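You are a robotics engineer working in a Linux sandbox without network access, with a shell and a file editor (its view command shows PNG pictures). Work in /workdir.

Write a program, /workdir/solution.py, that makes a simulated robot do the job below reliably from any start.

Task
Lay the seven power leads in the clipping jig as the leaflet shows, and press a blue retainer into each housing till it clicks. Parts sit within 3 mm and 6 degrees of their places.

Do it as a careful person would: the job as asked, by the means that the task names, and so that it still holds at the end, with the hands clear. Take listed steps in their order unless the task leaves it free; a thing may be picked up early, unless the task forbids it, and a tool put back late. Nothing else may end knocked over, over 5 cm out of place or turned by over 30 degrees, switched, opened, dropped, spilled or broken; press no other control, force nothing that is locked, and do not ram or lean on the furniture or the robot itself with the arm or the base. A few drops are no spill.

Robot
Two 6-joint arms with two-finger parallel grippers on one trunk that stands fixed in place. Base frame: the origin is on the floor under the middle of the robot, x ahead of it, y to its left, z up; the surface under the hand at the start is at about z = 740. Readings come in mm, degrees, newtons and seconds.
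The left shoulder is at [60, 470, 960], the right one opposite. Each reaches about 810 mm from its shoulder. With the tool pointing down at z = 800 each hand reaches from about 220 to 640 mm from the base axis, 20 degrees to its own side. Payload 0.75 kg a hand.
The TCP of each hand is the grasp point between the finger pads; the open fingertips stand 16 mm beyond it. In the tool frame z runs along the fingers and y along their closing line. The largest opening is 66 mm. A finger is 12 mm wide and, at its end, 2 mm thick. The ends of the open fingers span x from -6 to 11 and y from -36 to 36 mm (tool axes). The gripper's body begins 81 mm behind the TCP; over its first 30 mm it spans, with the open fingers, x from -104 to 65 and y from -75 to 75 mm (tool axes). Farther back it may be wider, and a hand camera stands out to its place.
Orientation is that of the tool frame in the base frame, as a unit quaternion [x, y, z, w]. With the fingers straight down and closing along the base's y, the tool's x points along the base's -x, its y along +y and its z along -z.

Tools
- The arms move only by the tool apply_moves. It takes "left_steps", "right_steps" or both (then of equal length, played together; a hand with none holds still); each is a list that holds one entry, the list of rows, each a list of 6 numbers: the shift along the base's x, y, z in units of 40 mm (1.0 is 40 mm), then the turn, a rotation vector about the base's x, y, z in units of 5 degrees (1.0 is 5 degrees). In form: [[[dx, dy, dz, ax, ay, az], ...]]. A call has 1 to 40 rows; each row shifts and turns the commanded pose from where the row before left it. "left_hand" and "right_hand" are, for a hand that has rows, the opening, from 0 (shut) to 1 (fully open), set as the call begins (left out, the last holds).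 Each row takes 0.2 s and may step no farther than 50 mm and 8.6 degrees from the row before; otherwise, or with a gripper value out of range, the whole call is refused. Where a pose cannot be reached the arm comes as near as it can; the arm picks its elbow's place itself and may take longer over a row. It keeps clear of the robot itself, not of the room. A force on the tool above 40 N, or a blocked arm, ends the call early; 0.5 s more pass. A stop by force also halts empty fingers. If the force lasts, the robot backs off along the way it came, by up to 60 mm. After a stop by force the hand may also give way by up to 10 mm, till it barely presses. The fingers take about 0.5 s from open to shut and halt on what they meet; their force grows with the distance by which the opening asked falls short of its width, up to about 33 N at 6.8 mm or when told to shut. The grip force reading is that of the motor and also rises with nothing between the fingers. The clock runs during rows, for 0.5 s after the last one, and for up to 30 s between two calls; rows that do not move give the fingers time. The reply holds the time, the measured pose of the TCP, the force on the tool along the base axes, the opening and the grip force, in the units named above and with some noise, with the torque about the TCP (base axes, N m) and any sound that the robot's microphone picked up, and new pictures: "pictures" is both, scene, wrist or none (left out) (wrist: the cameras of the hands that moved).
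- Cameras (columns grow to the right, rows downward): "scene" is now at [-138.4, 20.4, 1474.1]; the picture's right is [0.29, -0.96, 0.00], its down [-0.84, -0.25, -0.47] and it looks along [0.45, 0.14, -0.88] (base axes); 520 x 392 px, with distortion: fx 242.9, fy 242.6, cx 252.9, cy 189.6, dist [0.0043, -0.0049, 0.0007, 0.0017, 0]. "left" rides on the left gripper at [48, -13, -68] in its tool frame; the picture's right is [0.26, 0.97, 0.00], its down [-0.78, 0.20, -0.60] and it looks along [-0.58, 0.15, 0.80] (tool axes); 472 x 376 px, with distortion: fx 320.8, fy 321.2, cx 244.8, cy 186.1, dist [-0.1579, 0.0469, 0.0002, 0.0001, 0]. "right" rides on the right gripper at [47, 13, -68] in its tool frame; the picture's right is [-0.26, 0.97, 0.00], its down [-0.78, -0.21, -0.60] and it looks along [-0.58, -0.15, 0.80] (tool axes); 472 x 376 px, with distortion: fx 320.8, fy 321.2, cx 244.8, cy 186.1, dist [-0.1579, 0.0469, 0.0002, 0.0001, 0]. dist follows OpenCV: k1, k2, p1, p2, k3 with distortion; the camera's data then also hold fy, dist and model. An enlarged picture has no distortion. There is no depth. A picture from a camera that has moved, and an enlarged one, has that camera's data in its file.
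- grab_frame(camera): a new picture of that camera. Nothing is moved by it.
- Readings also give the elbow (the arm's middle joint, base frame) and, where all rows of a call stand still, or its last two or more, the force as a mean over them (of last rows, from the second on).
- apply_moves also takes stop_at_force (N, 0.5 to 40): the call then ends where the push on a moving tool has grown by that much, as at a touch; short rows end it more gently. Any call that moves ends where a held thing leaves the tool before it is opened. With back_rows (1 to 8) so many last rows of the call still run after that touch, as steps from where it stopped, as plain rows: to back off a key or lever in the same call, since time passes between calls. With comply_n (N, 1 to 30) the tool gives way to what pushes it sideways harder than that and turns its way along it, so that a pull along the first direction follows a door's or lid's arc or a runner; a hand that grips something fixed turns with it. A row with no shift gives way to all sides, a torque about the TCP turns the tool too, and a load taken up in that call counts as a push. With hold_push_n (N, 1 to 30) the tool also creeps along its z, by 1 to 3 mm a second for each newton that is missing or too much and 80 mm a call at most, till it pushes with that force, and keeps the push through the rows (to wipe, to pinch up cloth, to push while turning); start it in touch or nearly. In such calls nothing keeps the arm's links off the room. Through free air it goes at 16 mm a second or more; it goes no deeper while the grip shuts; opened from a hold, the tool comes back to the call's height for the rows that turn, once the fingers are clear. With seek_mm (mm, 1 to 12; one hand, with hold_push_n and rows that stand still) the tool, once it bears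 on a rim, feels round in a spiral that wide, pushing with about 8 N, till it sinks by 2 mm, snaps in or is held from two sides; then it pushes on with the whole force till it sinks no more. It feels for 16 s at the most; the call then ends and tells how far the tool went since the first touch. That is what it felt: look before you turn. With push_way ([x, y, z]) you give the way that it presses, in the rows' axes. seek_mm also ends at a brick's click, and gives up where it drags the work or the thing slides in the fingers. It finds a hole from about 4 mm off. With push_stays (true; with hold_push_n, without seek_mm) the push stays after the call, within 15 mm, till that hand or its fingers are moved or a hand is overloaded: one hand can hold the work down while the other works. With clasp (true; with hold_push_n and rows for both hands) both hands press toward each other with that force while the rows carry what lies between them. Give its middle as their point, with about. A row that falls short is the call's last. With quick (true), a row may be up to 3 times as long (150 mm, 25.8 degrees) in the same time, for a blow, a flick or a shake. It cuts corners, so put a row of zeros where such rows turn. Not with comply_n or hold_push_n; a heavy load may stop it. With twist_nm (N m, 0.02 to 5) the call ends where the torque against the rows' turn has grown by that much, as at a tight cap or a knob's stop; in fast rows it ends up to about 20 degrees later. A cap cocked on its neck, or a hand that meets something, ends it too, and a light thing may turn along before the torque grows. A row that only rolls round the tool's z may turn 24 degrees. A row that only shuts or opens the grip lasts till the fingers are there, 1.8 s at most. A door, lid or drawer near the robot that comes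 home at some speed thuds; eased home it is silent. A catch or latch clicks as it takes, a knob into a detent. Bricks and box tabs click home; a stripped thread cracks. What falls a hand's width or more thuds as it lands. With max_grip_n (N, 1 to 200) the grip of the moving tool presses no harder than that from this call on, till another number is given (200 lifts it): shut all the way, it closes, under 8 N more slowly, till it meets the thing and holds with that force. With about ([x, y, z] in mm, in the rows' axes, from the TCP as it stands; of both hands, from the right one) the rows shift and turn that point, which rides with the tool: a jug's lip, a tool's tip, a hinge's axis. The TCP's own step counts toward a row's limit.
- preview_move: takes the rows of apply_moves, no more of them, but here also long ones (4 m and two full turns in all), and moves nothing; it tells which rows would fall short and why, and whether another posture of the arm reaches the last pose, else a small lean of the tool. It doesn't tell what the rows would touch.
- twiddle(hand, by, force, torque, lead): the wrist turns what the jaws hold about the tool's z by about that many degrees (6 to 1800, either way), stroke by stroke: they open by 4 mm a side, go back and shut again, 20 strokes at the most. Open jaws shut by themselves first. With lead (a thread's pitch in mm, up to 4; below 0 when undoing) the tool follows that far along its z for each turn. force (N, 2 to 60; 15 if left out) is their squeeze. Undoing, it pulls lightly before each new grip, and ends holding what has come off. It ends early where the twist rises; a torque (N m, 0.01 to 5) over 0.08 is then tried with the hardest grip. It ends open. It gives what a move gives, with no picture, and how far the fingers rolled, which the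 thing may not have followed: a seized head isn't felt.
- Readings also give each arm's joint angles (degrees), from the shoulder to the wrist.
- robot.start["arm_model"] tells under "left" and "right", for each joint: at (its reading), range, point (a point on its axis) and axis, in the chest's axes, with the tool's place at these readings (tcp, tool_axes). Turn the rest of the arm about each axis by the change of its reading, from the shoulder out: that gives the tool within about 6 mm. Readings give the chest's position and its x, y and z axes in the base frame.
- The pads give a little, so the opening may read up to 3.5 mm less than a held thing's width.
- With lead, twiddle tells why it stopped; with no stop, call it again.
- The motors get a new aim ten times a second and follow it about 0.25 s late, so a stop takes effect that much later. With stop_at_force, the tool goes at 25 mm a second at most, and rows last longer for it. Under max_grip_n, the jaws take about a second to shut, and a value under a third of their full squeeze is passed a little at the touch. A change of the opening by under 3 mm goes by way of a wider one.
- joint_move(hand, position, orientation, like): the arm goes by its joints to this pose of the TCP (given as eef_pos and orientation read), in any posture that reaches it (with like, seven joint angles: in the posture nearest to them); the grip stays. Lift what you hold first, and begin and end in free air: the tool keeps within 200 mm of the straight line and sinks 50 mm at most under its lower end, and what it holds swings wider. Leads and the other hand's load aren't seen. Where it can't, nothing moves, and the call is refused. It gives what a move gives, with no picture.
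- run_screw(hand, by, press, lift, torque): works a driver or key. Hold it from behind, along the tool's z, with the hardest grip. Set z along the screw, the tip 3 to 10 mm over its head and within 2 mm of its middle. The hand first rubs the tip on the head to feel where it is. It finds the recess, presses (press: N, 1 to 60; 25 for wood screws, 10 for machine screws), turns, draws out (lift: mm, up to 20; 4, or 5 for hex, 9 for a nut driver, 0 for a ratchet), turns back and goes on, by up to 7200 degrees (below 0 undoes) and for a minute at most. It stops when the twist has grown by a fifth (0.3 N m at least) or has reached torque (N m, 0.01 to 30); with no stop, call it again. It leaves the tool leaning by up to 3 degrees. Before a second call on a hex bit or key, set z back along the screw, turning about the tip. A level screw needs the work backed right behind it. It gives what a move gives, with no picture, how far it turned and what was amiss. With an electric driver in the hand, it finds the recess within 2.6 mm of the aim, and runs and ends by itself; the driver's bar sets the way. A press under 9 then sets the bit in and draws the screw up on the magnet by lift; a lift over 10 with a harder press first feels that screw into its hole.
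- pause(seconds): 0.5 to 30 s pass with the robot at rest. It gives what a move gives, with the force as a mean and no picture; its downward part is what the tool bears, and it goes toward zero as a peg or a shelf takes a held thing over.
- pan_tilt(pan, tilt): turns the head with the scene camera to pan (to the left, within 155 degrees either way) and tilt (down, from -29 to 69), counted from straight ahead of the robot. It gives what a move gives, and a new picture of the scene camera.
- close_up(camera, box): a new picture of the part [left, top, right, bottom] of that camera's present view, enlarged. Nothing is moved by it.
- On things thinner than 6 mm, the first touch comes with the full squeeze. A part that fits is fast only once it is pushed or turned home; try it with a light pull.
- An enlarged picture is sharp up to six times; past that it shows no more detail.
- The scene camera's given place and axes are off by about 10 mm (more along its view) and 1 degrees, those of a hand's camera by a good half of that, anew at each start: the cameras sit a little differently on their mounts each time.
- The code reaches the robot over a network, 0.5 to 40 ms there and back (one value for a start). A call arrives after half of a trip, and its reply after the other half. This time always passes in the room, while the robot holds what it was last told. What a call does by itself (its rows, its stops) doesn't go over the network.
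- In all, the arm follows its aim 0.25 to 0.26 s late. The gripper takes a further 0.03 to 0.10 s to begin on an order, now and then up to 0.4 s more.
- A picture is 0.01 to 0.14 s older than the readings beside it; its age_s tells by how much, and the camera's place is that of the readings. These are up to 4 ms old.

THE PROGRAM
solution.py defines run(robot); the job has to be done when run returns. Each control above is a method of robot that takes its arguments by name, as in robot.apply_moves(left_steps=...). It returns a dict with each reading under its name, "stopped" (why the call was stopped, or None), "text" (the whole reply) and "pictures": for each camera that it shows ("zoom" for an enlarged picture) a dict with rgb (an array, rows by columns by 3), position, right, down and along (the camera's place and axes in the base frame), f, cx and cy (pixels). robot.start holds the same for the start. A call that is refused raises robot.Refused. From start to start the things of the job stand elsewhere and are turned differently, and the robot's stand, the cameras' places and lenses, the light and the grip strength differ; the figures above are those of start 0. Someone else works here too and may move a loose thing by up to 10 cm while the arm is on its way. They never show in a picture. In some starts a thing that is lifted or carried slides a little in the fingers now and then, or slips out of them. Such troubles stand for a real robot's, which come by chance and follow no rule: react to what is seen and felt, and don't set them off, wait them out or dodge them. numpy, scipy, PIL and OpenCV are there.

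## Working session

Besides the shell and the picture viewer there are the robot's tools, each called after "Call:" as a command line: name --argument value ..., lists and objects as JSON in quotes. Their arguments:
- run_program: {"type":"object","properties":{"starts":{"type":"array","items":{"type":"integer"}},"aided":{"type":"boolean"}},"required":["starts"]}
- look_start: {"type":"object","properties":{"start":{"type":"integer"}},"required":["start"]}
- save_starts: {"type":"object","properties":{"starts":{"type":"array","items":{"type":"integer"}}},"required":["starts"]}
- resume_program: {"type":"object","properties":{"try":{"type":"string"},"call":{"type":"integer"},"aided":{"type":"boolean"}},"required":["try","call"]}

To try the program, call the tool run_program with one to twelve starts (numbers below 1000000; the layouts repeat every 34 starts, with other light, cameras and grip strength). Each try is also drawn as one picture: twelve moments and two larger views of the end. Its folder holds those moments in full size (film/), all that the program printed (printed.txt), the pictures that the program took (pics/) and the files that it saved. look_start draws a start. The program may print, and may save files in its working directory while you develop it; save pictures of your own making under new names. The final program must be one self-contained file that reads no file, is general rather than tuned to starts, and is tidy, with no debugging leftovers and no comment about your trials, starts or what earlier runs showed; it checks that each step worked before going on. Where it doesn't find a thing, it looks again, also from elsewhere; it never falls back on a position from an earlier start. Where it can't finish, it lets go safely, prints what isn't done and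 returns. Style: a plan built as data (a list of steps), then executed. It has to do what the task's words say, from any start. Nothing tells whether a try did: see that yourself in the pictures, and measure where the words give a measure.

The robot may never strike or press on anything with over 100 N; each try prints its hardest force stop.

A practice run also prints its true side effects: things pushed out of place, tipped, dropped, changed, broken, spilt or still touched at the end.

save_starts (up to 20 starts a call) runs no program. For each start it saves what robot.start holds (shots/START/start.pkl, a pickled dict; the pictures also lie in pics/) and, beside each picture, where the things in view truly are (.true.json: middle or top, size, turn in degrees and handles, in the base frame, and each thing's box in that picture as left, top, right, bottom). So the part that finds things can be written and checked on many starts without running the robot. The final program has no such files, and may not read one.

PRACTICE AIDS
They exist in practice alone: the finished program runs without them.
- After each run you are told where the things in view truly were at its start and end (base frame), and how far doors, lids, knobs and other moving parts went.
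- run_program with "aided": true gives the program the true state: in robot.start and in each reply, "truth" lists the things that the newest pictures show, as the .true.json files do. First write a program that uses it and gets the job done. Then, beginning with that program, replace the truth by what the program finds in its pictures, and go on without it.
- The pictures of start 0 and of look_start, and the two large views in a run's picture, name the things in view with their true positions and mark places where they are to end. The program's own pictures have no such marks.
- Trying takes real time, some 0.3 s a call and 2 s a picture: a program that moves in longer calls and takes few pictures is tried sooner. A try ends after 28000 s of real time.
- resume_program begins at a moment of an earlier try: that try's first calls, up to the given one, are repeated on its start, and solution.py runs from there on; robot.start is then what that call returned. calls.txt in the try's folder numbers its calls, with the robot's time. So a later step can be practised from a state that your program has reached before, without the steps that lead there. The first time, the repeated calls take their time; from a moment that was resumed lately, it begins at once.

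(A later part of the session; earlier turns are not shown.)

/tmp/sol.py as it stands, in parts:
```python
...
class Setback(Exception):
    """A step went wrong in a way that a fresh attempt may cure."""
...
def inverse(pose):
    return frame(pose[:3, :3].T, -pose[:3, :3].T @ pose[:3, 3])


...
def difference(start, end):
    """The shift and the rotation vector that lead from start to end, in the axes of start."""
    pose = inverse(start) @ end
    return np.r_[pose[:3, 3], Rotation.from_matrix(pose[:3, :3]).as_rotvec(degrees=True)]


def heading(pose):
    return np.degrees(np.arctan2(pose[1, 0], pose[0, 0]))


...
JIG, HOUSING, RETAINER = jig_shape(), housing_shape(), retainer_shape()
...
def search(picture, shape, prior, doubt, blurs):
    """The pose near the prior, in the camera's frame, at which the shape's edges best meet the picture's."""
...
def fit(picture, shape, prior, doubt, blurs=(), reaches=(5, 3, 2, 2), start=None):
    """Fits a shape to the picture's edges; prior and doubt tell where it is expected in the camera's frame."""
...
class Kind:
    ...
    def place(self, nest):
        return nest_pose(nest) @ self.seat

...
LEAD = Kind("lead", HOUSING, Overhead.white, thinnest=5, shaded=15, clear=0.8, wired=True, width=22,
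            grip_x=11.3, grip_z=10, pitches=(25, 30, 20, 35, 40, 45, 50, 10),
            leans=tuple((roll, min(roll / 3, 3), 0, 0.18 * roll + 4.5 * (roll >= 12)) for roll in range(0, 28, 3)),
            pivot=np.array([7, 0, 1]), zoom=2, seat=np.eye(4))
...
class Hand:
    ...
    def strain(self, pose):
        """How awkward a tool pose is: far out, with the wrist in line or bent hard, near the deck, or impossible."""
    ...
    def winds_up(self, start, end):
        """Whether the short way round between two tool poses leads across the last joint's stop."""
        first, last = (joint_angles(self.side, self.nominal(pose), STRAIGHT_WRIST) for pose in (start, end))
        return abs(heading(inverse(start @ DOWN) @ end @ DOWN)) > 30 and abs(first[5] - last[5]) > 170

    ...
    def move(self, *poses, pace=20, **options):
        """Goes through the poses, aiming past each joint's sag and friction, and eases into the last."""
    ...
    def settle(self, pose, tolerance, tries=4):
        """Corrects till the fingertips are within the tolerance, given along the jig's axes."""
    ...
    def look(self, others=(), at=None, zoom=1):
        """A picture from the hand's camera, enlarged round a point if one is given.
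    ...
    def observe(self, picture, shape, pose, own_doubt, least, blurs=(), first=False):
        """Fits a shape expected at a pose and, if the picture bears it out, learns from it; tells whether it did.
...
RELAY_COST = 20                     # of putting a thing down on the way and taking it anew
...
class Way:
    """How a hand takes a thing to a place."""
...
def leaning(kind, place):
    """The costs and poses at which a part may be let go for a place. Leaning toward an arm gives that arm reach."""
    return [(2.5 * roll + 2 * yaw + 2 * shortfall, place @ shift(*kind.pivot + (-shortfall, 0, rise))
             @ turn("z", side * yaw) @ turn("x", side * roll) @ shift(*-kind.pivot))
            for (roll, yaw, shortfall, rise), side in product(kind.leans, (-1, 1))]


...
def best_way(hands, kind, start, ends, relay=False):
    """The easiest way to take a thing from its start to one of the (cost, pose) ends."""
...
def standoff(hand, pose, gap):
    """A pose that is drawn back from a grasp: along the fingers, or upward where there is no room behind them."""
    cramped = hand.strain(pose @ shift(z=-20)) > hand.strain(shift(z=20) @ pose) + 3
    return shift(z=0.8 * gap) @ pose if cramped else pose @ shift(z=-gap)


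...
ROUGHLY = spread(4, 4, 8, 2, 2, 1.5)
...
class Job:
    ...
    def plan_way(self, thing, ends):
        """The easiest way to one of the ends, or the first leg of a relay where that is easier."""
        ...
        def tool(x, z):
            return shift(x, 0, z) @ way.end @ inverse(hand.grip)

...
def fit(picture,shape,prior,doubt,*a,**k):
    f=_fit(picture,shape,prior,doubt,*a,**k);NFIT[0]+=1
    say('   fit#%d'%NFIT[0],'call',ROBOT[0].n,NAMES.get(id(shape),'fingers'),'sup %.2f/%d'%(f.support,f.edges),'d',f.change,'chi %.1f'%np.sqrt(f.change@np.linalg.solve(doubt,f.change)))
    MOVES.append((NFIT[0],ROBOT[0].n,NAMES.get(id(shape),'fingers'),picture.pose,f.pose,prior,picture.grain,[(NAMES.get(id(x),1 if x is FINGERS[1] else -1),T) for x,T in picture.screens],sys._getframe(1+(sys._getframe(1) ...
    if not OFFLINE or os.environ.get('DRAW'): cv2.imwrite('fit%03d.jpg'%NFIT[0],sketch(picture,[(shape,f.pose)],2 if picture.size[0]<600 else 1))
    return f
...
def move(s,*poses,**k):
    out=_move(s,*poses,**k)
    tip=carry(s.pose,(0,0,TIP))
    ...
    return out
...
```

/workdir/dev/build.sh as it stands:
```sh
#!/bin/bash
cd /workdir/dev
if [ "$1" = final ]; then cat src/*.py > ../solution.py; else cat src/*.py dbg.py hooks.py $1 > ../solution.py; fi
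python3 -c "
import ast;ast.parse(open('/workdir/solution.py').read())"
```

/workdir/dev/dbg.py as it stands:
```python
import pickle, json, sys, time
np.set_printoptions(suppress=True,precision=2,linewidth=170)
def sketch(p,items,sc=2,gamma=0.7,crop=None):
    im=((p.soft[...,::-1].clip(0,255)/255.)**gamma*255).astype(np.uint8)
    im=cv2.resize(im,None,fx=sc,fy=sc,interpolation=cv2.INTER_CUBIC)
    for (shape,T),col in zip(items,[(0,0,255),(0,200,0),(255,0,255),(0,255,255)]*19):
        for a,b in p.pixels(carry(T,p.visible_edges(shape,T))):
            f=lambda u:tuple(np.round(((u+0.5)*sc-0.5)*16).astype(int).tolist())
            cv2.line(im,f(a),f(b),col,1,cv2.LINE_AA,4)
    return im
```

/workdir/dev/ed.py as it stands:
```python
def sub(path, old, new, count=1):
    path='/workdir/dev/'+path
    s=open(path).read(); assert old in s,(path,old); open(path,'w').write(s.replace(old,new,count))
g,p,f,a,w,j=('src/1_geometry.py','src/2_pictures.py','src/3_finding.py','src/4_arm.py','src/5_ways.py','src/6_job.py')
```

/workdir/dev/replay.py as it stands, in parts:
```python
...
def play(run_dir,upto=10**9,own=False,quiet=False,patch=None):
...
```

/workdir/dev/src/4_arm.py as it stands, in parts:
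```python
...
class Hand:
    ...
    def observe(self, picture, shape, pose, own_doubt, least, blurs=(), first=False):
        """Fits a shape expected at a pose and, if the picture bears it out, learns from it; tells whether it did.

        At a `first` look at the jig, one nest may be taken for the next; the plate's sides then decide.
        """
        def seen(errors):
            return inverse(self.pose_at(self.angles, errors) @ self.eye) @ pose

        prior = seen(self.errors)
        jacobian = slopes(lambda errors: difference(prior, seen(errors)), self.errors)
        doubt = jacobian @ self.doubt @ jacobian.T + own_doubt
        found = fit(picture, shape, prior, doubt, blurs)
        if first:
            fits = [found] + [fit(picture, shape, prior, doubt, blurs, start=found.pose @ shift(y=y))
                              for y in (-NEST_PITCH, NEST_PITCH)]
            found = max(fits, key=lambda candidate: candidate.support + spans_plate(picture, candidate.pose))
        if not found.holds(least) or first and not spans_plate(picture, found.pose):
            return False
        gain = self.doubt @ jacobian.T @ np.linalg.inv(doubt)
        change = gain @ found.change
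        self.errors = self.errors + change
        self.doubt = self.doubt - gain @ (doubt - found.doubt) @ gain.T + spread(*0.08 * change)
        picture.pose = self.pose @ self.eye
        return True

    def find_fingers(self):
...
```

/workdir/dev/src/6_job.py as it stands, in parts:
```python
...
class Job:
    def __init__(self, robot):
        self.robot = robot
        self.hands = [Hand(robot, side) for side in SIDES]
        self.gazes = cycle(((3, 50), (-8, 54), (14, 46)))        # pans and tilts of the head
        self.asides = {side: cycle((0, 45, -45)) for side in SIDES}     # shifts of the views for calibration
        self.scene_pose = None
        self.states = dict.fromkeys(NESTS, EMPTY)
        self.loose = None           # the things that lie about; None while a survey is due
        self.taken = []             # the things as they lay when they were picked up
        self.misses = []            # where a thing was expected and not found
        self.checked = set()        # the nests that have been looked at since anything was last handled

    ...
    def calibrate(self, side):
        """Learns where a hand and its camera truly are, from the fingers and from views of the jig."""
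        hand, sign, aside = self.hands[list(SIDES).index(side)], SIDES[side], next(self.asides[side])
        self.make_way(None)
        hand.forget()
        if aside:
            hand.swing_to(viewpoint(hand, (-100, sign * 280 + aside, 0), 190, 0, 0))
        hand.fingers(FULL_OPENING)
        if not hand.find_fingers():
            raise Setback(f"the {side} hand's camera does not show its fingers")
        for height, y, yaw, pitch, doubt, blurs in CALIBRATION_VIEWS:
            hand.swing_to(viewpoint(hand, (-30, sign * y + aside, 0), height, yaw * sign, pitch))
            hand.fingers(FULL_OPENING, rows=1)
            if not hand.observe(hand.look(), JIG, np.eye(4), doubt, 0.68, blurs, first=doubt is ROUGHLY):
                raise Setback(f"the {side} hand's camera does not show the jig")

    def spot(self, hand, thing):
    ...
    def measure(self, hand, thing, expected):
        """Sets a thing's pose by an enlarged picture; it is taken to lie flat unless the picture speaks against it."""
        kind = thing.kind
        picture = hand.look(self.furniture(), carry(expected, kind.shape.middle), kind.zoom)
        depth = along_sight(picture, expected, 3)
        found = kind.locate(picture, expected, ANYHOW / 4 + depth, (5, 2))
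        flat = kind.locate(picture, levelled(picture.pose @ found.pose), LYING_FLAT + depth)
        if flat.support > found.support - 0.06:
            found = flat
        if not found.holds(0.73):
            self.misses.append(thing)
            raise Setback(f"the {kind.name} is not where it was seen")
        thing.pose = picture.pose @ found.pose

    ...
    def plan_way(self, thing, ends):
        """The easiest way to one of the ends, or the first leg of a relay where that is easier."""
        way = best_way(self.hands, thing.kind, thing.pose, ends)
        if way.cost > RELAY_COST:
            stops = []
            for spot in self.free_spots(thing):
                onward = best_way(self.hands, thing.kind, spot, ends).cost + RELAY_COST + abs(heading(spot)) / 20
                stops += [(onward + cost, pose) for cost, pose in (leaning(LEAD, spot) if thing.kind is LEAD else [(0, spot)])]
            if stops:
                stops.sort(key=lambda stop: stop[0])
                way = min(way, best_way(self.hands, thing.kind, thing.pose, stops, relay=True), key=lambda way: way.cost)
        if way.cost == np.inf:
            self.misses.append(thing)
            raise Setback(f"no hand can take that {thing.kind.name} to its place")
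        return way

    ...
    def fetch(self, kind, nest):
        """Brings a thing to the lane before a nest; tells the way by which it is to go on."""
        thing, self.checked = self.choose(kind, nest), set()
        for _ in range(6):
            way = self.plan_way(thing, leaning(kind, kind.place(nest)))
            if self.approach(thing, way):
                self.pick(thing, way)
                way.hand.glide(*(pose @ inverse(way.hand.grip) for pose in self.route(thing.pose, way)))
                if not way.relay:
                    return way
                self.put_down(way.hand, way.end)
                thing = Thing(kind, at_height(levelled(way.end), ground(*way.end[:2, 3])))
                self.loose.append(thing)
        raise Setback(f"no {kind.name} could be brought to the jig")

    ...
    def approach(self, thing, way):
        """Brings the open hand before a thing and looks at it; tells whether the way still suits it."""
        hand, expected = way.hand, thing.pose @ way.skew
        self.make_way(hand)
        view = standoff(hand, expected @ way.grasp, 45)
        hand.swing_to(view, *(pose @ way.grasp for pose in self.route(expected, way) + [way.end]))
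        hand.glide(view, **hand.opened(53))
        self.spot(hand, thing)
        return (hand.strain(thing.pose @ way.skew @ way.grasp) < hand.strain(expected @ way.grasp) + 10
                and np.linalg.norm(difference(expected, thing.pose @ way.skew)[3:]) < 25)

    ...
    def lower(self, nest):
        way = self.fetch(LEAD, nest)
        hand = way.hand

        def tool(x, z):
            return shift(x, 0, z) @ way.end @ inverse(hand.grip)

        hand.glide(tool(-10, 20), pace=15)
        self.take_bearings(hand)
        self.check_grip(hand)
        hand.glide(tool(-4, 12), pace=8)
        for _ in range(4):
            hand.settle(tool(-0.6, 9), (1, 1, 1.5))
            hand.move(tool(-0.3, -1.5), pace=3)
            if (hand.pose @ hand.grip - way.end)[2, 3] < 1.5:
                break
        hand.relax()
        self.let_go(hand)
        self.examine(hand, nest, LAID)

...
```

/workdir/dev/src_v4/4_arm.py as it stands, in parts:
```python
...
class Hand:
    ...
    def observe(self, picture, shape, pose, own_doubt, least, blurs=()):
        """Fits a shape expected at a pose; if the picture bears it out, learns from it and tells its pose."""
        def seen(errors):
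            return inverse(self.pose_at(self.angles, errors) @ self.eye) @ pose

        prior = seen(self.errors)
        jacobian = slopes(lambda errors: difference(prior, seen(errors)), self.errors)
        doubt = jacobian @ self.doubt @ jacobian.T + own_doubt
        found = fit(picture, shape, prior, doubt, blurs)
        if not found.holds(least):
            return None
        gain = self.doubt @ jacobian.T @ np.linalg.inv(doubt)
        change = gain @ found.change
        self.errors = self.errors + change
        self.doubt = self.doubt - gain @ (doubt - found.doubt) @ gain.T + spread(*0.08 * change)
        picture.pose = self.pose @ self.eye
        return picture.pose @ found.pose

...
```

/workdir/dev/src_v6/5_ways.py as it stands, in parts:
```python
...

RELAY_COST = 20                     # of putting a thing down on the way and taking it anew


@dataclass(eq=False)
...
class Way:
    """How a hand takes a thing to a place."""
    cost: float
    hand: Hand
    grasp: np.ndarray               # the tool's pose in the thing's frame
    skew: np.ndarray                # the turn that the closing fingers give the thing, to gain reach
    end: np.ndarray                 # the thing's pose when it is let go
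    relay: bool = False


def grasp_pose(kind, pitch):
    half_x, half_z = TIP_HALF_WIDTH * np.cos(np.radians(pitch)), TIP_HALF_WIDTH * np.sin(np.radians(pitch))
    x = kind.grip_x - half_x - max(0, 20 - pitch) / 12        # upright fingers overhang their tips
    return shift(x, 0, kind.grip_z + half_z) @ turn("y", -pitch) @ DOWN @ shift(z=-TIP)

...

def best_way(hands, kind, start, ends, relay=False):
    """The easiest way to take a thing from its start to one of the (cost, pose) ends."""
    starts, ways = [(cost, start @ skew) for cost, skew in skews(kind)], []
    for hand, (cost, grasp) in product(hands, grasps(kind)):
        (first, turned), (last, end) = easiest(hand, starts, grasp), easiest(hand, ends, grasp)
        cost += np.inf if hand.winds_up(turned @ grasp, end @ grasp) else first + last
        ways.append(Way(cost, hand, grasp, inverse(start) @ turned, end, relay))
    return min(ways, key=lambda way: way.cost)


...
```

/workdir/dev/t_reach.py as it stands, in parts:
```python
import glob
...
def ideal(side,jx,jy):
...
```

```bash
cd /workdir/dev; python3 - <<'EOF'
import glob,re,collections
C=collections.Counter();rows=[]
for d in sorted(glob.glob('../runs/02[58]_*')):
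    cur=None
    for l in open(d+'/printed.txt'):
        if re.search(r'approach \w+ lead',l): cur=[] if 'RELAY' not in l else None; info=l
        if cur is None: continue
        m=re.search(r'mv (\w) tip \[(.*?)\] err \[(.*?)\].*held \[(.*?)\]',l)
        if m:
            tip,err,held=([float(x) for x in m[i].split()] for i in(2,3,4))
            if held[0]>-45 and held[2]-err[2]<4.5 and abs(held[1])<130: cur.append((held[0],held[2]))
        if 'examined' in l:
            C[len(cur)]+=1
            if len(cur)>1: print(d[-11:],cur,l.split()[1:],re.search(r'grasp.*',info)[0][:80])
            cur=None
print(C)
EOF
grep -v '^=' ../runs/028_start74/printed.txt | cut -c1-200 | awk '$1>56 && $1<78' | head -30
```

```text
025_start10 [(-35.3, 4.8), (-36.7, 0.0)] ['examined', '3', '1'] grasp [  0. -25.   0.] skew 0 end [-36. 120.   0.   0.   0.   0.]  stretch 409 5
025_start10 [(-35.5, 6.5), (-36.6, -0.1)] ['examined', '1', '1'] grasp [  0. -25.   0.] skew 0 end [-36.  40.   0.   0.   0.   0.]  stretch 460 5
025_start10 [(-35.7, 3.2), (-35.8, 3.2), (-35.7, 3.3), (-35.7, 3.0)] ['examined', '-1', '1'] grasp [  0. -50.   0.] skew 0 end [-36. -40.   2.   9.   0.   3.]  stretch 346 5
025_start38 [(-35.2, 5.0), (-35.7, -0.1)] ['examined', '1', '1'] grasp [  0. -25.   0.] skew 0 end [-36.  40.   0.   0.   0.   0.]  stretch 487 4
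025_start38 [(-35.2, 5.3), (-36.6, 0.1)] ['examined', '-1', '1'] grasp [  0. -25.   0.] skew 0 end [-36. -40.   0.   0.   0.   0.]  stretch 559 5
025_start42 [(-35.1, 6.2), (-36.3, 0.8)] ['examined', '2', '1'] grasp [  0. -30.   0.] skew 0 end [-36.  80.   0.   0.   0.   0.]  stretch 478 5
025_start42 [(-35.8, 7.3), (-35.8, -0.0)] ['examined', '1', '1'] grasp [  0. -40.   0.] skew 0 end [-36.  40.   0.   0.   0.   0.]  stretch 541 5
025_start42 [(-35.2, 6.0), (-35.9, 0.3)] ['examined', '-3', '1'] grasp [  0. -45.   0.] skew 0 end [ -36. -120.    0.    0.    0.    0.]  stretch
025_start42 [(-35.1, 4.9), (-36.3, 2.7)] ['examined', '-2', '1'] grasp [  0. -50.   0.] skew 0 end [-36. -80.   2.   9.   0.   3.]  stretch 467 5
025_start45 [(-35.1, 5.1), (-35.9, 0.1)] ['examined', '0', '1'] grasp [  0. -25.   0.] skew 0 end [-36.   0.   0.   0.   0.   0.]  stretch 570 4
025_start45 [(-35.6, 5.0), (-36.0, 0.0)] ['examined', '-3', '1'] grasp [  0. -25.   0.] skew 0 end [ -36. -120.    0.    0.    0.    0.]  stretch
025_start76 [(-35.7, 5.2), (-35.8, 7.6), (-36.7, 0.7)] ['examined', '2', '1'] grasp [  0. -30.   0.] skew 0 end [-36.  80.   0.   0.   0.   0.]  stretch 479 5
025_start76 [(-35.3, 6.0), (-35.8, 0.6)] ['examined', '1', '1'] grasp [  0. -40.   0.] skew 0 end [-36.  40.   0.   0.   0.   0.]  stretch 545 5
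/025_start8 [(-35.6, 6.4), (-36.0, 0.3)] ['examined', '2', '1'] grasp [  0. -30.   0.] skew 0 end [-36.  80.   0.   0.   0.   0.]  stretch 478 5
/025_start8 [(-35.6, 6.4), (-35.7, 3.9), (-36.6, 1.8)] ['examined', '-2', '1'] grasp [  0. -50.   0.] skew 0 end [-36. -80.   1.   6.   0.   2.]  stretch 409 5
/025_start8 [(-35.8, 5.9), (-36.3, 4.4), (-35.8, 4.5), (-36.1, 4.0)] ['examined', '0', '1'] grasp [  0. -50.   0.] skew -8 end [-36.   0.   1.  -6.   0.  -2.]  stretch 575 
028_start68 [(-35.3, 5.1), (-35.6, 0.4)] ['examined', '2', '1'] grasp [  0. -40.   0.] skew 0 end [-36.  80.   0.   0.   0.   0.]  stretch 278 4
028_start68 [(-35.3, 5.6), (-35.6, 1.3)] ['examined', '-2', '1'] grasp [  0. -25.   0.] skew 0 end [-36. -80.   0.   0.   0.   0.]  stretch 580 5
028_start68 [(-35.5, 5.8), (-35.2, 5.5), (-35.5, 5.7), (-35.3, 5.9)] ['examined', '-3', '1'] grasp [  0. -45.   0.] skew 0 end [ -36. -120.    0.    0.    0.    0.]  stretch
028_start69 [(-35.7, 6.1), (-36.0, 0.3)] ['examined', '-3', '1'] grasp [  0. -25.   0.] skew 0 end [ -36. -120.    0.    0.    0.    0.]  stretch
028_start72 [(-35.6, 5.1), (-35.8, 0.3)] ['examined', '0', '1'] grasp [  0. -25.   0.] skew 0 end [-36.   0.   0.   0.   0.   0.]  stretch 557 5
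028_start72 [(-35.3, 4.5), (-35.7, 1.1)] ['examined', '-3', '1'] grasp [  0. -45.   0.] skew 0 end [ -36. -120.    1.    3.    0.    1.]  stretch
028_start73 [(-33.7, 12.6), (-33.7, 12.1), (-35.2, 11.7), (-37.8, 6.2)] ['examined', '-3', '0', 'EXPECTED', '1'] grasp [  0. -50.   0.] skew 0 end [ -36. -120.    1.    3.    0.    1.]  stretch
028_start74 [(-36.7, 3.1), (-36.5, 2.8), (-36.7, 3.0), (-36.2, 2.9)] ['examined', '3', '1'] grasp [  0. -25.   0.] skew 0 end [-36. 120.   0.   0.   0.   0.]  stretch 436 4
028_start75 [(-35.7, 5.0), (-35.7, -0.2)] ['examined', '-1', '1'] grasp [  0. -25.   0.] skew 0 end [-36. -40.   0.   0.   0.   0.]  stretch 389 5
028_start77 [(-35.8, 5.9), (-36.8, 0.2)] ['examined', '-3', '1'] grasp [  0. -30.   0.] skew 0 end [ -36. -120.    0.    0.    0.    0.]  stretch
028_start78 [(-36.1, 1.6), (-36.5, 0.4)] ['examined', '3', '1'] grasp [  0. -25.   0.] skew 0 end [-36. 120.   0.   0.   0.   0.]  stretch 410 5
028_start78 [(-35.6, 6.0), (-36.0, 0.1)] ['examined', '2', '1'] grasp [  0. -25.   0.] skew 0 end [-36.  80.   0.   0.   0.   0.]  stretch 533 5
028_start78 [(-36.0, 5.7), (-37.4, 1.3)] ['examined', '-3', '1'] grasp [  0. -25.   0.] skew 0 end [ -36. -120.    0.    0.    0.    0.]  stretch
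028_start78 [(-35.8, 4.2), (-36.0, 3.7), (-36.2, 4.6), (-36.6, 5.4)] ['examined', '-1', '1'] grasp [  0. -50.   0.] skew 0 end [-36. -40.   2.   9.   0.   3.]  stretch 345 5
028_start80 [(-35.5, 7.0), (-36.1, 0.2)] ['examined', '-3', '1'] grasp [  0. -25.   0.] skew 0 end [ -36. -120.    0.    0.    0.    0.]  stretch
Counter({1: 86, 2: 23, 4: 6, 0: 3, 3: 2})
  59.3   mv l tip [-79.3 119.5  37.9] err [-0.5 -0.2 -1.1] b [0.6 0.8 0.6] F [-5.  6.  1.] w 21.0 held [-85.5 119.8  26.9   0.1  -0.2  -0. ]
  61.0   mv l tip [-40.3 118.3  30.6] err [-0.4 -1.4 -0.3] b [ 0.2  0.6 -0. ] F [-6.  5.  2.] w 21.0 held [-46.6 118.6  19.7   0.1  -0.   -0.1]
  61.0    fit#24 call 55 jig sup 0.86/285 d [-0.43  0.15 -0.5   0.06  0.    0.02] chi 0.4
  61.0    fit#25 call 56 hou sup 0.94/101 d [-0.25  0.23  0.17  0.15  0.32  0.12] chi 0.6
  63.1   mv l tip [-33.8 119.5  23.8] err [-0.  -0.3  1. ] b [ 0.  -0.2 -0.2] F [-6.  4.  2.] w 21.0 held [-40.3 119.8  13.    0.1   0.2  -0.4]
  64.0   mv l tip [-30.6 119.2  19.7] err [-0.2 -0.5 -0.1] b [ 0.1 -0.3  0.3] F [-7.  4.  4.] w 21.0 held [-37.1 119.4   8.9  -0.1   0.2   0. ]
  65.4   mv l tip [-30.2 119.6  13.9] err [-0.2 -0.2  4.6] b [-0.  -0.6  0.2] F [-8.  4. 11.] w 21.0 held [-36.7 119.8   3.1  -0.2  -0.    0. ]
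  66.3   mv l tip [-30.4 120.5  19.4] err [-0.   0.7 -0.4] b [-0.  -0.6  0.2] F [ 0. -0. -6.] w 21.0 held [-36.9 120.7   8.6   0.2   0.2  -0. ]
  67.6   mv l tip [-30.1 119.5  13.7] err [-0.1 -0.3  4.3] b [ 0.  -0.2 -0. ] F [-5.  2. 13.] w 21.0 held [-36.5 119.6   2.8  -0.1  -0.2   0.2]
  68.6   mv l tip [-30.1 120.   19.1] err [ 0.2  0.2 -0.8] b [ 0.  -0.2 -0. ] F [-0.  0. -6.] w 21.0 held [-36.6 120.2   8.2   0.2   0.    0.2]
  69.9   mv l tip [-30.2 119.7  13.9] err [-0.2 -0.1  4.6] b [ 0.1 -0.1 -0.5] F [-4.  3. 11.] w 21.0 held [-36.7 119.9   3.    0.1  -0.2   0.3]
  70.8   mv l tip [-31.  119.6  19.3] err [-0.6 -0.2 -0.5] b [ 0.1 -0.1 -0.5] F [ 5. -6. -5.] w 21.0 held [-37.4 119.8   8.5  -0.   -0.1   0.1]
  72.2   mv l tip [-29.8 119.9  13.7] err [0.3 0.1 4.4] b [-0.3 -0.2 -0.8] F [-11.   7.  11.] w 21.0 held [-36.2 120.1   2.9  -0.1   0.    0.2]
  76.4   mv l tip [-45.9 121.1  50.2] err [ 0.7  1.2 -0.2] b [-0.3 -0.2 -0.8] F [ 7. -6. -5.] w 35.9
  77.3    fit#26 call 70 jig sup 0.79/450 d [-0.01  0.07  0.26  0.04 -0.05  0.  ] chi 0.9
  77.3    fit#27 call 71 hou sup 0.88/114 d [ 0.1   0.39  0.02 -0.   -0.06 -0.28] chi 1.1
  77.3    fit#28 call 71 hou sup 0.94/121 d [-0.07  0.34  0.31 -0.23 -1.91 -0.86] chi 0.8
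  77.3    fit#29 call 71 ret sup 0.00/0 d [0. 0. 0. 0. 0. 0.] chi 0.0
  77.3 examined 3 1 
  77.3 lay 2 call 71
  77.3 approach left lead [-180.  276.   -8.    0.    0.  -21.] cost 2.5 grasp [  0. -30.   0.] skew 0 end [-36.  80.   0.   0.   0.   0.]  stretch 247 495 call 71
```

```bash
cd /workdir/dev; cat > e1.py <<'EOF'
from ed import *
sub(j,'''        for _ in range(4):
            hand.settle(tool(-0.6, 9), (1, 1, 1.5))
            hand.move(tool(-0.3, -1.5), pace=3)
''','''        for x in (-0.7, -1.1, -0.3):        # the nose may rub on the bar, or the tail catch on the hooks
            hand.settle(tool(x - 0.3, 9), (1, 1, 1.5))
            hand.move(tool(x, -1.5), pace=3)
''')
sub(a,'''        """Fits a shape expected at a pose and, if the picture bears it out, learns from it; tells whether it did.
''','''        """Fits a shape expected at a pose and, if the picture bears it out, learns from it and returns the fit.
''')
sub(a,'''            return False
        gain = self.doubt''','''            return None
        gain = self.doubt''')
sub(a,'''        picture.pose = self.pose @ self.eye
        return True
''','''        picture.pose = self.pose @ self.eye
        return found
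''')
sub(j,'''            if not hand.observe(hand.look(), JIG, np.eye(4), doubt, 0.68, blurs, first=doubt is ROUGHLY):
                raise Setback(f"the {side} hand's camera does not show the jig")
''','''            found = hand.observe(hand.look(), JIG, np.eye(4), doubt, 0.66, blurs, first=doubt is ROUGHLY)
            if not found or found.surprise > 14:
                raise Setback(f"the {side} hand's camera does not show the jig where it should be")
''')
EOF
python3 e1.py; cat > e2.py <<'EOF'
from replay import *
import numpy as np
g,job,log=play('../runs/028_start74',77,own=True,quiet=True)
for n,k,r in log[70:77]:
    print(n,{a:(np.round(b,2).tolist() if a!='left_steps' else len(b[0])) if not isinstance(b,str) else b for a,b in k.items()},r.get('left_joint angles'),r.get('left_eef_pos'),[ (a,b) for a,b in r.items() if 'reach' in a])
print(job.hands[0].errors)
print(np.round(log[73][1]['left_steps'][0],2))
print(np.round(log[76][1]['left_steps'][0],2))
EOF
python3 e2.py
```

```text
lay: the left hand was stopped: left hand out of reach, approached as far as the arm can
close_up {'camera': 'left', 'box': [116, 3, 352, 191]} None None []
apply_moves {'left_steps': 5} [40.9, 31.8, 0.0, 89.6, -24.8, 38.1, 58.3] [502.5, 154.7, 849.9] []
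joint_move {'hand': 'left', 'position': [351.33, 318.18, 848.82], 'orientation': [0.17, 0.95, -0.07, 0.27], 'like': [28.64, -2.28, 0.0, 146.98, -32.55, 3.41, 40.53]} [28.7, -1.1, 0.0, 146.9, -33.3, 3.5, 41.2] [349.4, 319.3, 842.2] []
apply_moves {'left_steps': 14, 'left_hand': 0.8} [28.3, 5.9, 0.0, 147.8, -66.1, 1.1, 74.0] [334.7, 325.8, 803.4] []
grab_frame {'camera': 'left'} None None []
close_up {'camera': 'left', 'box': [87, 52, 323, 240]} None None []
apply_moves {'left_steps': 16, 'left_hand': 0.48} [28.4, 6.0, 0.0, 147.8, -66.5, 1.4, 74.6] [334.6, 326.3, 803.0] [('left hand out of reach, approached as far as the arm can', "row 1 (row 1: the arm can't take that pose from this posture; short by 4.0 mm and 1.0 degrees)")]
[17.15 -0.49 -0.31  0.   -0.01 -0.07  0.6   0.37 -0.47 -0.61  3.3   2.31 -0.06 -0.02 -0.   -0.13  3.39  0.74  0.   -0.04 -0.15  0.17]
[[-0.06  0.02 -0.22  0.08  0.18 -0.02]
 [-0.02 -0.   -0.07 -0.01  0.04 -0.01]
 [-0.03 -0.01 -0.08 -0.02  0.06 -0.02]
 [-0.04 -0.01 -0.08 -0.02  0.08 -0.03]
 [-0.05 -0.01 -0.09 -0.03  0.11 -0.04]
 [-0.06 -0.01 -0.09 -0.02  0.14 -0.04]
 [-0.01  0.07 -0.07  0.14  0.05  0.06]
 [-0.02  0.03 -0.07  0.08  0.06  0.03]
 [-0.02  0.03 -0.07  0.07  0.05  0.02]
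 [-0.01  0.04 -0.06  0.06  0.04  0.05]
 [-0.01  0.02 -0.06  0.04  0.04  0.02]
 [-0.01  0.02 -0.06  0.03  0.03  0.01]
 [-0.02  0.01 -0.06  0.02  0.03  0.  ]
 [-0.02  0.   -0.06  0.01  0.04 -0.  ]]
[[ 0.07 -0.1   0.03 -0.02  0.19 -0.08]
 [-0.01 -0.02 -0.04  0.01  0.04 -0.01]
 [-0.   -0.   -0.04  0.01  0.04  0.01]
 [-0.01 -0.01 -0.04  0.01  0.04 -0.  ]
 [-0.   -0.   -0.04  0.01  0.05  0.01]
 [ 0.04  0.03 -0.04  0.09 -0.04  0.06]
 [ 0.02  0.01 -0.04  0.03 -0.01  0.04]
 [ 0.02 -0.01 -0.04  0.02 -0.02  0.02]
 [ 0.03 -0.01 -0.04 -0.   -0.02  0.03]
 [ 0.07 -0.01 -0.07  0.02 -0.09  0.05]
 [ 0.07 -0.03 -0.07 -0.03 -0.09  0.03]
 [ 0.08 -0.03 -0.06 -0.02 -0.11  0.04]
 [ 0.04 -0.02 -0.03 -0.03 -0.06  0.02]
 [ 0.02 -0.01 -0.02 -0.02 -0.03  0.01]
 [ 0.   -0.   -0.01 -0.   -0.01  0.  ]
 [ 0.01 -0.01  0.01 -0.01 -0.02  0.  ]]
```

```bash
cd /workdir/dev; cat t_plan.py | head -60; ls ../shots | head -50 | tr '\n' ' '
```

```text
"""ideal run of the planner on the recorded layouts: t_plan.py [dx [jig y]] starts..."""
import sys,glob,os,time
exec(open('/workdir/dev/t_reach.py').read().split("if __name__")[0])
import t_survey
def layout(s):
    d=sorted(glob.glob('/workdir/runs/02[012]_start%d'%s))[-1];p,jig=t_survey.survey_picture(d)
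    t=json.load(open(f'/workdir/shots/{s}/pics/000_scene.true.json'));t=t if isinstance(t,list) else t['things']
    o=Overhead(p,(-380,270),(-450,450));out=[]
    for kind in(LEAD,CLIP): out+=[(kind,T) for sc,T in sightings(o,kind) if sc>kind.clear-0.05][:7]
    L=np.array([x['centre'][:2] for x in t if x['name']=='power lead'])
    jig=L.mean(0)-np.mean([carry(T,(6.5,0,0))[:2] for k,T in out if k is LEAD],0)
    return jig,out
def trial(jig,things,verbose=False):
    job=Job.__new__(Job);job.hands=[ideal(s,*jig) for s in SIDES];job.states=dict.fromkeys(NESTS,EMPTY)
    job.loose=[Thing(k,T) for k,T in things];job.taken=[];job.misses=[];job.scan=lambda k:None;out=[];t0=time.process_time()
    for action,nest in job.plan():
        if action=='inspect' or job.states[nest]!={'lay':EMPTY,'clip':LAID}[action]: continue
        kind=LEAD if action=='lay' else CLIP;word=''
        try:
            thing=job.choose(kind,nest)
            for _ in range(4):
                way=job.plan_way(thing,leaning(kind,kind.place(nest)));d=difference(levelled(way.end),way.end)[3]
                word+=way.hand.side[0].upper()+('s%d'%heading(way.skew) if abs(heading(way.skew))>1 else '')+('(%.0f,%.0f)'%(abs(d),abs(heading(way.end))) if abs(d)>1 else '')+('!%d'%way.cost if way.cost>40 else '')
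                job.loose.remove(thing);job.taken.append(thing)
                if not way.relay: job.states[nest]=LAID if kind is LEAD else CLIPPED;break
                thing=Thing(kind,at_height(levelled(way.end),ground(*way.end[:2,3])));job.loose.append(thing);word+='>'
        except Setback as e: word+='XXX'
        out.append('%d:%s'%(nest,word))
    return ' '.join(out)+'  %.0fs'%(time.process_time()-t0)
if __name__=='__main__':
    for a in sys.argv[1:]:
        s,*pos=a.split(',');jig,things=layout(int(s))
        if pos: jig=np.array(pos,float)
        print(s,jig.round(),trial(jig,things),flush=True)
0 1 10 11 12 13 14 15 16 17 18 19 2 3 4 5 6 7 8 9 
```

```bash
cd /workdir/dev; sed -i "s/job.misses=\[\];/job.misses=[];job.failed=[];/; s/action=='inspect'/action=='check'/" t_plan.py; (python3 t_plan.py 0 1 2 3 4 7 8 > /tmp/a.txt & python3 t_plan.py 9 10 11 12 14 15 19 > /tmp/b.txt; wait); cat /tmp/a.txt /tmp/b.txt > /tmp/plan_old.txt; cat > e1.py <<'EOF'
from ed import *
sub(w,'''RELAY_COST = 20                     # of putting a thing down on the way and taking it anew
''','''RELAY_COST = 20                     # of putting a thing down on the way and taking it anew
VIEW_GAP = 45                       # the hand looks at a thing from this far before it
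''')
sub(w,'''    hand: Hand
    grasp:''','''    hand: Hand
    start: np.ndarray               # the thing's pose as it lies
    grasp:''')
sub(w,'''    relay: bool = False

''','''    relay: bool = False

    def resembles(self, other):
        change = difference(self.start @ self.grasp, other.start @ other.grasp)
        return self.hand is other.hand and np.abs(change).max() < 8

''')
sub(w,'''def best_way(hands, kind, start, ends, relay=False):
    """The easiest way to take a thing from its start to one of the (cost, pose) ends."""''','''def best_way(hands, kind, start, ends, failed=(), relay=False):
    """The easiest way to take a thing from its start to one of the (cost, pose) ends, shunning the failed ways."""''')
sub(w,'''        cost += np.inf if hand.winds_up(turned @ grasp, end @ grasp) else first + last
        ways.append(Way(cost, hand, grasp, inverse(start) @ turned, end, relay))
''','''        cost += max(first, hand.strain(standoff(hand, turned @ grasp, VIEW_GAP))) + last
        way = Way(cost, hand, start, grasp, inverse(start) @ turned, end, relay)
        way.cost += np.inf if hand.winds_up(turned @ grasp, end @ grasp) else 6 * sum(map(way.resembles, failed))
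        ways.append(way)
''')
sub(j,'''        way = best_way(self.hands, thing.kind, thing.pose, ends)
        if way.cost > RELAY_COST:''','''        kind = thing.kind
        way = best_way(self.hands, kind, thing.pose, ends, self.failed)
        if way.cost > RELAY_COST:''')
sub(j,'''                onward = best_way(self.hands, thing.kind, spot, ends).cost + RELAY_COST + abs(heading(spot)) / 20
                stops += [(onward + cost, pose) for cost, pose in (leaning(LEAD, spot) if thing.kind is LEAD else [(0, spot)])]
''','''                onward = best_way(self.hands, kind, spot, ends).cost + RELAY_COST + abs(heading(spot)) / 20
                poses = leaning(LEAD, spot) if kind is LEAD else [(0, spot)]
                stops += [(onward + cost, pose) for cost, pose in poses]
''')
sub(j,'''                way = min(way, best_way(self.hands, thing.kind, thing.pose, stops, relay=True), key=lambda way: way.cost)
''','''                leg = best_way(self.hands, kind, thing.pose, stops, self.failed, relay=True)
                way = leg if leg.cost < way.cost else way
''')
sub(j,'''no hand can take that {thing.kind.name} to''','''no hand can take that {kind.name} to''')
sub(j,'''            way = self.plan_way(thing, leaning(kind, kind.place(nest)))
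''','''            way = self.way = self.plan_way(thing, leaning(kind, kind.place(nest)))
''')
sub(j,'''        self.checked = set()        # the nests''','''        self.way = None             # the way that was begun last
        self.failed = []            # the ways that led to a setback
        self.checked = set()        # the nests''')
sub(j,'''        self.loose = None
        for hand in self.hands:
            if hand.holding:''','''        self.failed += [self.way] if self.way else []
        self.loose = self.way = None
        for hand in self.hands:
            if hand.holding:''')
sub(j,'standoff(hand, expected @ way.grasp, 45)','standoff(hand, expected @ way.grasp, VIEW_GAP)')
EOF
python3 e1.py;  (python3 t_plan.py 0 1 2 3 4 7 8 > /tmp/a.txt & python3 t_plan.py 9 10 11 12 14 15 19 > /tmp/b.txt; wait); cat /tmp/a.txt /tmp/b.txt > /tmp/plan_new.txt; cat /tmp/plan_new.txt; diff <(sed 's/ *[0-9]*s$//' /tmp/plan_old.txt) <(sed 's/ *[0-9]*s$//' /tmp/plan_new.txt)
```

```text
0 [606. 146.] 3:L 2:L 1:L 0:Ls-7 -1:R(3,1)!41>L -2:Rs7(3,1)!58>L -3:R(3,1)!48>L -3:L -2:L -1:L 0:L 1:L 2:L 3:L  15s
1 [506.  95.] 3:L 2:L 1:L 0:R>L -1:R>L -3:R -2:R -3:R -2:L -1:L 0:L 1:L 2:L 3:L  13s
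2 [556. 145.] 3:L 2:L 1:L 0:L -1:R>L -2:R>L -3:R>L -3:L -2:L -1:L 0:L 1:L 2:L 3:L  13s
3 [506. 145.] 3:L 2:L 1:L 0:L -1:L -2:R>L -3:R -3:L -2:L -1:L 0:L 1:L 2:L 3:L  13s
4 [556. 145.] 3:L 2:L 1:L 0:R>L -1:Rs8!58>L -2:L -3:R(3,1) -3:L -2:L -1:L 0:L 1:L 2:L 3:L  14s
7 [556.  -5.] -3:R 3:L -2:R 2:L -1:R 1:L 0:R 3:L 2:L 1:L 0:R -1:R -2:R -3:R  13s
8 [656.  45.] 3:L 2:L 1:L -3:R 0:R(3,1)!100>Ls-15(6,2)!65 -2:R(9,3) -1:R(24,3)!84 -3:R -2:R(3,4) -1:L(8,9)!59 0:L(2,2) 1:L 2:L 3:L  20s
9 [506. 145.] 3:L 2:L 1:L 0:R>L -1:R>L -2:R>L -3:R -3:L -2:L -1:L 0:L 1:L 2:L 3:L  14s
10 [606.  45.] 3:L 2:L 1:L -3:R 0:R>L -2:R -1:R(9,3) -3:R -2:R -1:L(2,2) 0:L 1:L 2:L 3:L  14s
11 [556. 195.] 3:L 2:L 1:L 0:L -1:Rs15!73>L -2:R(3,3)>L -3:R>L -3:L -2:L -1:L 0:L 1:L 2:L 3:L  14s
12 [556.  -4.] -3:R 3:L -2:R 2:L -1:R 1:L 0:R 3:L 2:L 1:L 0:R -1:R -2:R -3:R  13s
14 [505. 145.] 3:L 2:L 1:L 0:R>L -1:R>L -2:R>L -3:R -3:L -2:L -1:L 0:L 1:L 2:L 3:L  15s
15 [556.  96.] 3:L 2:L 1:L 0:R>L -1:R>L -3:R -2:R -3:L(2,2) -2:L -1:L 0:L 1:L 2:L 3:L  13s
19 [506.  45.] 3:L 2:L 1:L -3:R 0:R(3,1) -2:R -1:R -3:R -2:R -1:L 0:L 1:L 2:L 3:L  13s
```

```bash
cd /workdir/dev; ./build.sh
```

```text
(no output)
```

Call:
run_program --starts '[70,73,74,75,81,82,83,84,85,86,87,110]'

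```text
start 70: the program ran to its end; ended at 604 s after 549 calls; force stops 0; side effects: none; picture: runs/029_start70/film.png
truly, at the start (base frame, mm): power lead middle [578.0, 318.0, 750.0], turned -119.0 degrees; power lead middle [514.0, 395.0, 750.0], turned -92.0 degrees; power lead middle [588.0, 467.0, 750.0], turned -119.0 degrees; power lead middle [443.0, -28.0, 750.0], turned -92.0 degrees; power lead middle [431.0, -100.0, 750.0], turned -61.0 degrees; power lead middle [626.0, -155.0, 750.0], turned -98.0 degrees; power lead middle [612.0, -91.0, 750.0], turned -97.0 degrees; power lead retainer middle [324.0, 328.0, 754.0], turned -77.0 degrees; power lead retainer middle [330.0, 289.0, 754.0], turned -82.0 degrees; power lead retainer middle [336.0, 249.0, 754.0], turned -78.0 degrees; power lead retainer middle [342.0, 210.0, 754.0], turned -81.0 degrees; power lead retainer middle [349.0, 170.0, 754.0], turned -78.0 degrees; power lead retainer middle [355.0, 130.0, 754.0], turned -79.0 degrees; power lead retainer middle [361.0, 92.0, 754.0], turned -87.0 degrees; retainer rest middle [342.0, 210.0, 745.0], turned -81.0 degrees; pink lead small plug middle [401.0, 514.0, 746.0], turned -90.0 degrees
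truly, at the end (base frame, mm): power lead middle [527.0, 185.0, 758.0], turned -90.0 degrees; power lead middle [526.0, 225.0, 758.0], turned -90.0 degrees; power lead middle [527.0, 265.0, 758.0], turned -90.0 degrees; power lead middle [527.0, 145.0, 758.0], turned -90.0 degrees; power lead middle [527.0, 65.0, 758.0], turned -90.0 degrees; power lead middle [527.0, 25.0, 758.0], turned -90.0 degrees; power lead middle [527.0, 105.0, 758.0], turned -90.0 degrees; power lead retainer middle [522.0, 185.0, 758.0], turned -90.0 degrees; power lead retainer middle [522.0, 145.0, 759.0], turned -90.0 degrees; power lead retainer middle [522.0, 105.0, 758.0], turned -90.0 degrees; power lead retainer middle [522.0, 65.0, 759.0], turned -90.0 degrees; power lead retainer middle [522.0, 25.0, 758.0], turned -90.0 degrees; pink test lead middle [348.0, 532.0, 743.0]; pink lead small plug middle [401.0, 514.0, 746.0], turned -90.0 degrees; orange lead small plug middle [401.0, 593.0, 746.0], turned -90.0 degrees; pink lead large plug middle [450.0, 544.0, 747.0], turned -90.0 degrees
======================================================================================================================================================================================================================================================================================================================================================================================================================================================================================================================================================================================================================================================================================================================================================================================================================================================================================================================================================================================================================================================================================================================================================================================================================================================================================================================================================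==================================================================================================================================================================================================================================================================================================================================================================================================================================================================================================================================================================================================================================================================================================================================================================================================================================================================================================================================================================================================================================================================================================================================================================================================
 603.6 END [3, 3, 3, 3, 3, 3, 3] calls 549

start 73: the program ran to its end; ended at 612 s after 567 calls; force stops 0; side effects: none; picture: runs/029_start73/film.png
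truly, at the start (base frame, mm): power lead middle [445.0, 333.0, 750.0], turned -90.0 degrees; power lead middle [393.0, 411.0, 750.0], turned -57.0 degrees; power lead middle [511.0, 403.0, 750.0], turned -80.0 degrees; power lead middle [473.0, -34.0, 750.0], turned -99.0 degrees; power lead middle [575.0, -44.0, 750.0], turned -66.0 degrees; power lead middle [659.0, -88.0, 750.0], turned -64.0 degrees; power lead middle [452.0, -160.0, 750.0], turned -91.0 degrees; power lead retainer middle [311.0, 197.0, 754.0], turned -85.0 degrees; power lead retainer middle [312.0, 158.0, 754.0], turned -89.0 degrees; power lead retainer middle [313.0, 117.0, 754.0], turned -85.0 degrees; power lead retainer middle [314.0, 78.0, 754.0], turned -88.0 degrees; power lead retainer middle [315.0, 37.0, 754.0], turned -85.0 degrees; power lead retainer middle [317.0, -3.0, 754.0], turned -86.0 degrees; power lead retainer middle [318.0, -41.0, 754.0], turned -94.0 degrees; retainer rest middle [314.0, 78.0, 745.0], turned -88.0 degrees; pink lead small plug middle [401.0, 514.0, 746.0], turned -90.0 degrees
truly, at the end (base frame, mm): power lead middle [527.0, 185.0, 758.0], turned -90.0 degrees; power lead middle [527.0, 265.0, 758.0], turned -90.0 degrees; power lead middle [527.0, 225.0, 758.0], turned -90.0 degrees; power lead middle [527.0, 145.0, 758.0], turned -90.0 degrees; power lead middle [527.0, 105.0, 758.0], turned -89.0 degrees; power lead middle [527.0, 65.0, 758.0], turned -90.0 degrees; power lead middle [527.0, 25.0, 758.0], turned -90.0 degrees; power lead retainer middle [522.0, 145.0, 759.0], turned -90.0 degrees; power lead retainer middle [522.0, 105.0, 759.0], turned -89.0 degrees; power lead retainer middle [522.0, 65.0, 759.0], turned -90.0 degrees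; power lead retainer middle [522.0, 25.0, 758.0], turned -90.0 degrees; pink test lead middle [348.0, 532.0, 743.0]; pink lead small plug middle [401.0, 514.0, 746.0], turned -90.0 degrees; orange lead small plug middle [401.0, 593.0, 746.0], turned -90.0 degrees; pink lead large plug middle [450.0, 544.0, 747.0], turned -90.0 degrees; orange test lead middle [348.0, 611.0, 743.0]
===============================================================================================================================================================================================================================================================================================================================================================================================================================================================================================================================================================================================================================================================================================================================================================================================================================================================================================================================================================================================================================================================================================================================================================================================================================================================================================================================================================================================================================================================================================================================================================================================================================================================================================================================================================================================================================================================================================================================================================================================================================================================================================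=========================================================================================================================================================================================================================================================================================================================================================================================================================================================
 612.5 END [3, 3, 3, 3, 3, 3, 3] calls 567

start 74: the program ran to its end; ended at 584 s after 543 calls; force stops 0; side effects: none; picture: runs/029_start74/film.png
truly, at the start (base frame, mm): power lead middle [546.0, 207.0, 750.0], turned -92.0 degrees; power lead middle [381.0, 318.0, 750.0], turned -110.0 degrees; power lead middle [571.0, 335.0, 750.0], turned -114.0 degrees; power lead middle [500.0, -122.0, 750.0], turned -68.0 degrees; power lead middle [449.0, -199.0, 750.0], turned -77.0 degrees; power lead middle [588.0, -196.0, 750.0], turned -75.0 degrees; power lead middle [461.0, -275.0, 750.0], turned -89.0 degrees; power lead retainer middle [331.0, 90.0, 754.0], turned -95.0 degrees; power lead retainer middle [325.0, 51.0, 754.0], turned -100.0 degrees; power lead retainer middle [319.0, 11.0, 754.0], turned -96.0 degrees; power lead retainer middle [313.0, -28.0, 754.0], turned -99.0 degrees; power lead retainer middle [307.0, -68.0, 754.0], turned -96.0 degrees; power lead retainer middle [301.0, -107.0, 754.0], turned -97.0 degrees; power lead retainer middle [295.0, -146.0, 754.0], turned -105.0 degrees; retainer rest middle [313.0, -28.0, 745.0], turned -99.0 degrees; pink lead small plug middle [401.0, 414.0, 746.0], turned -90.0 degrees
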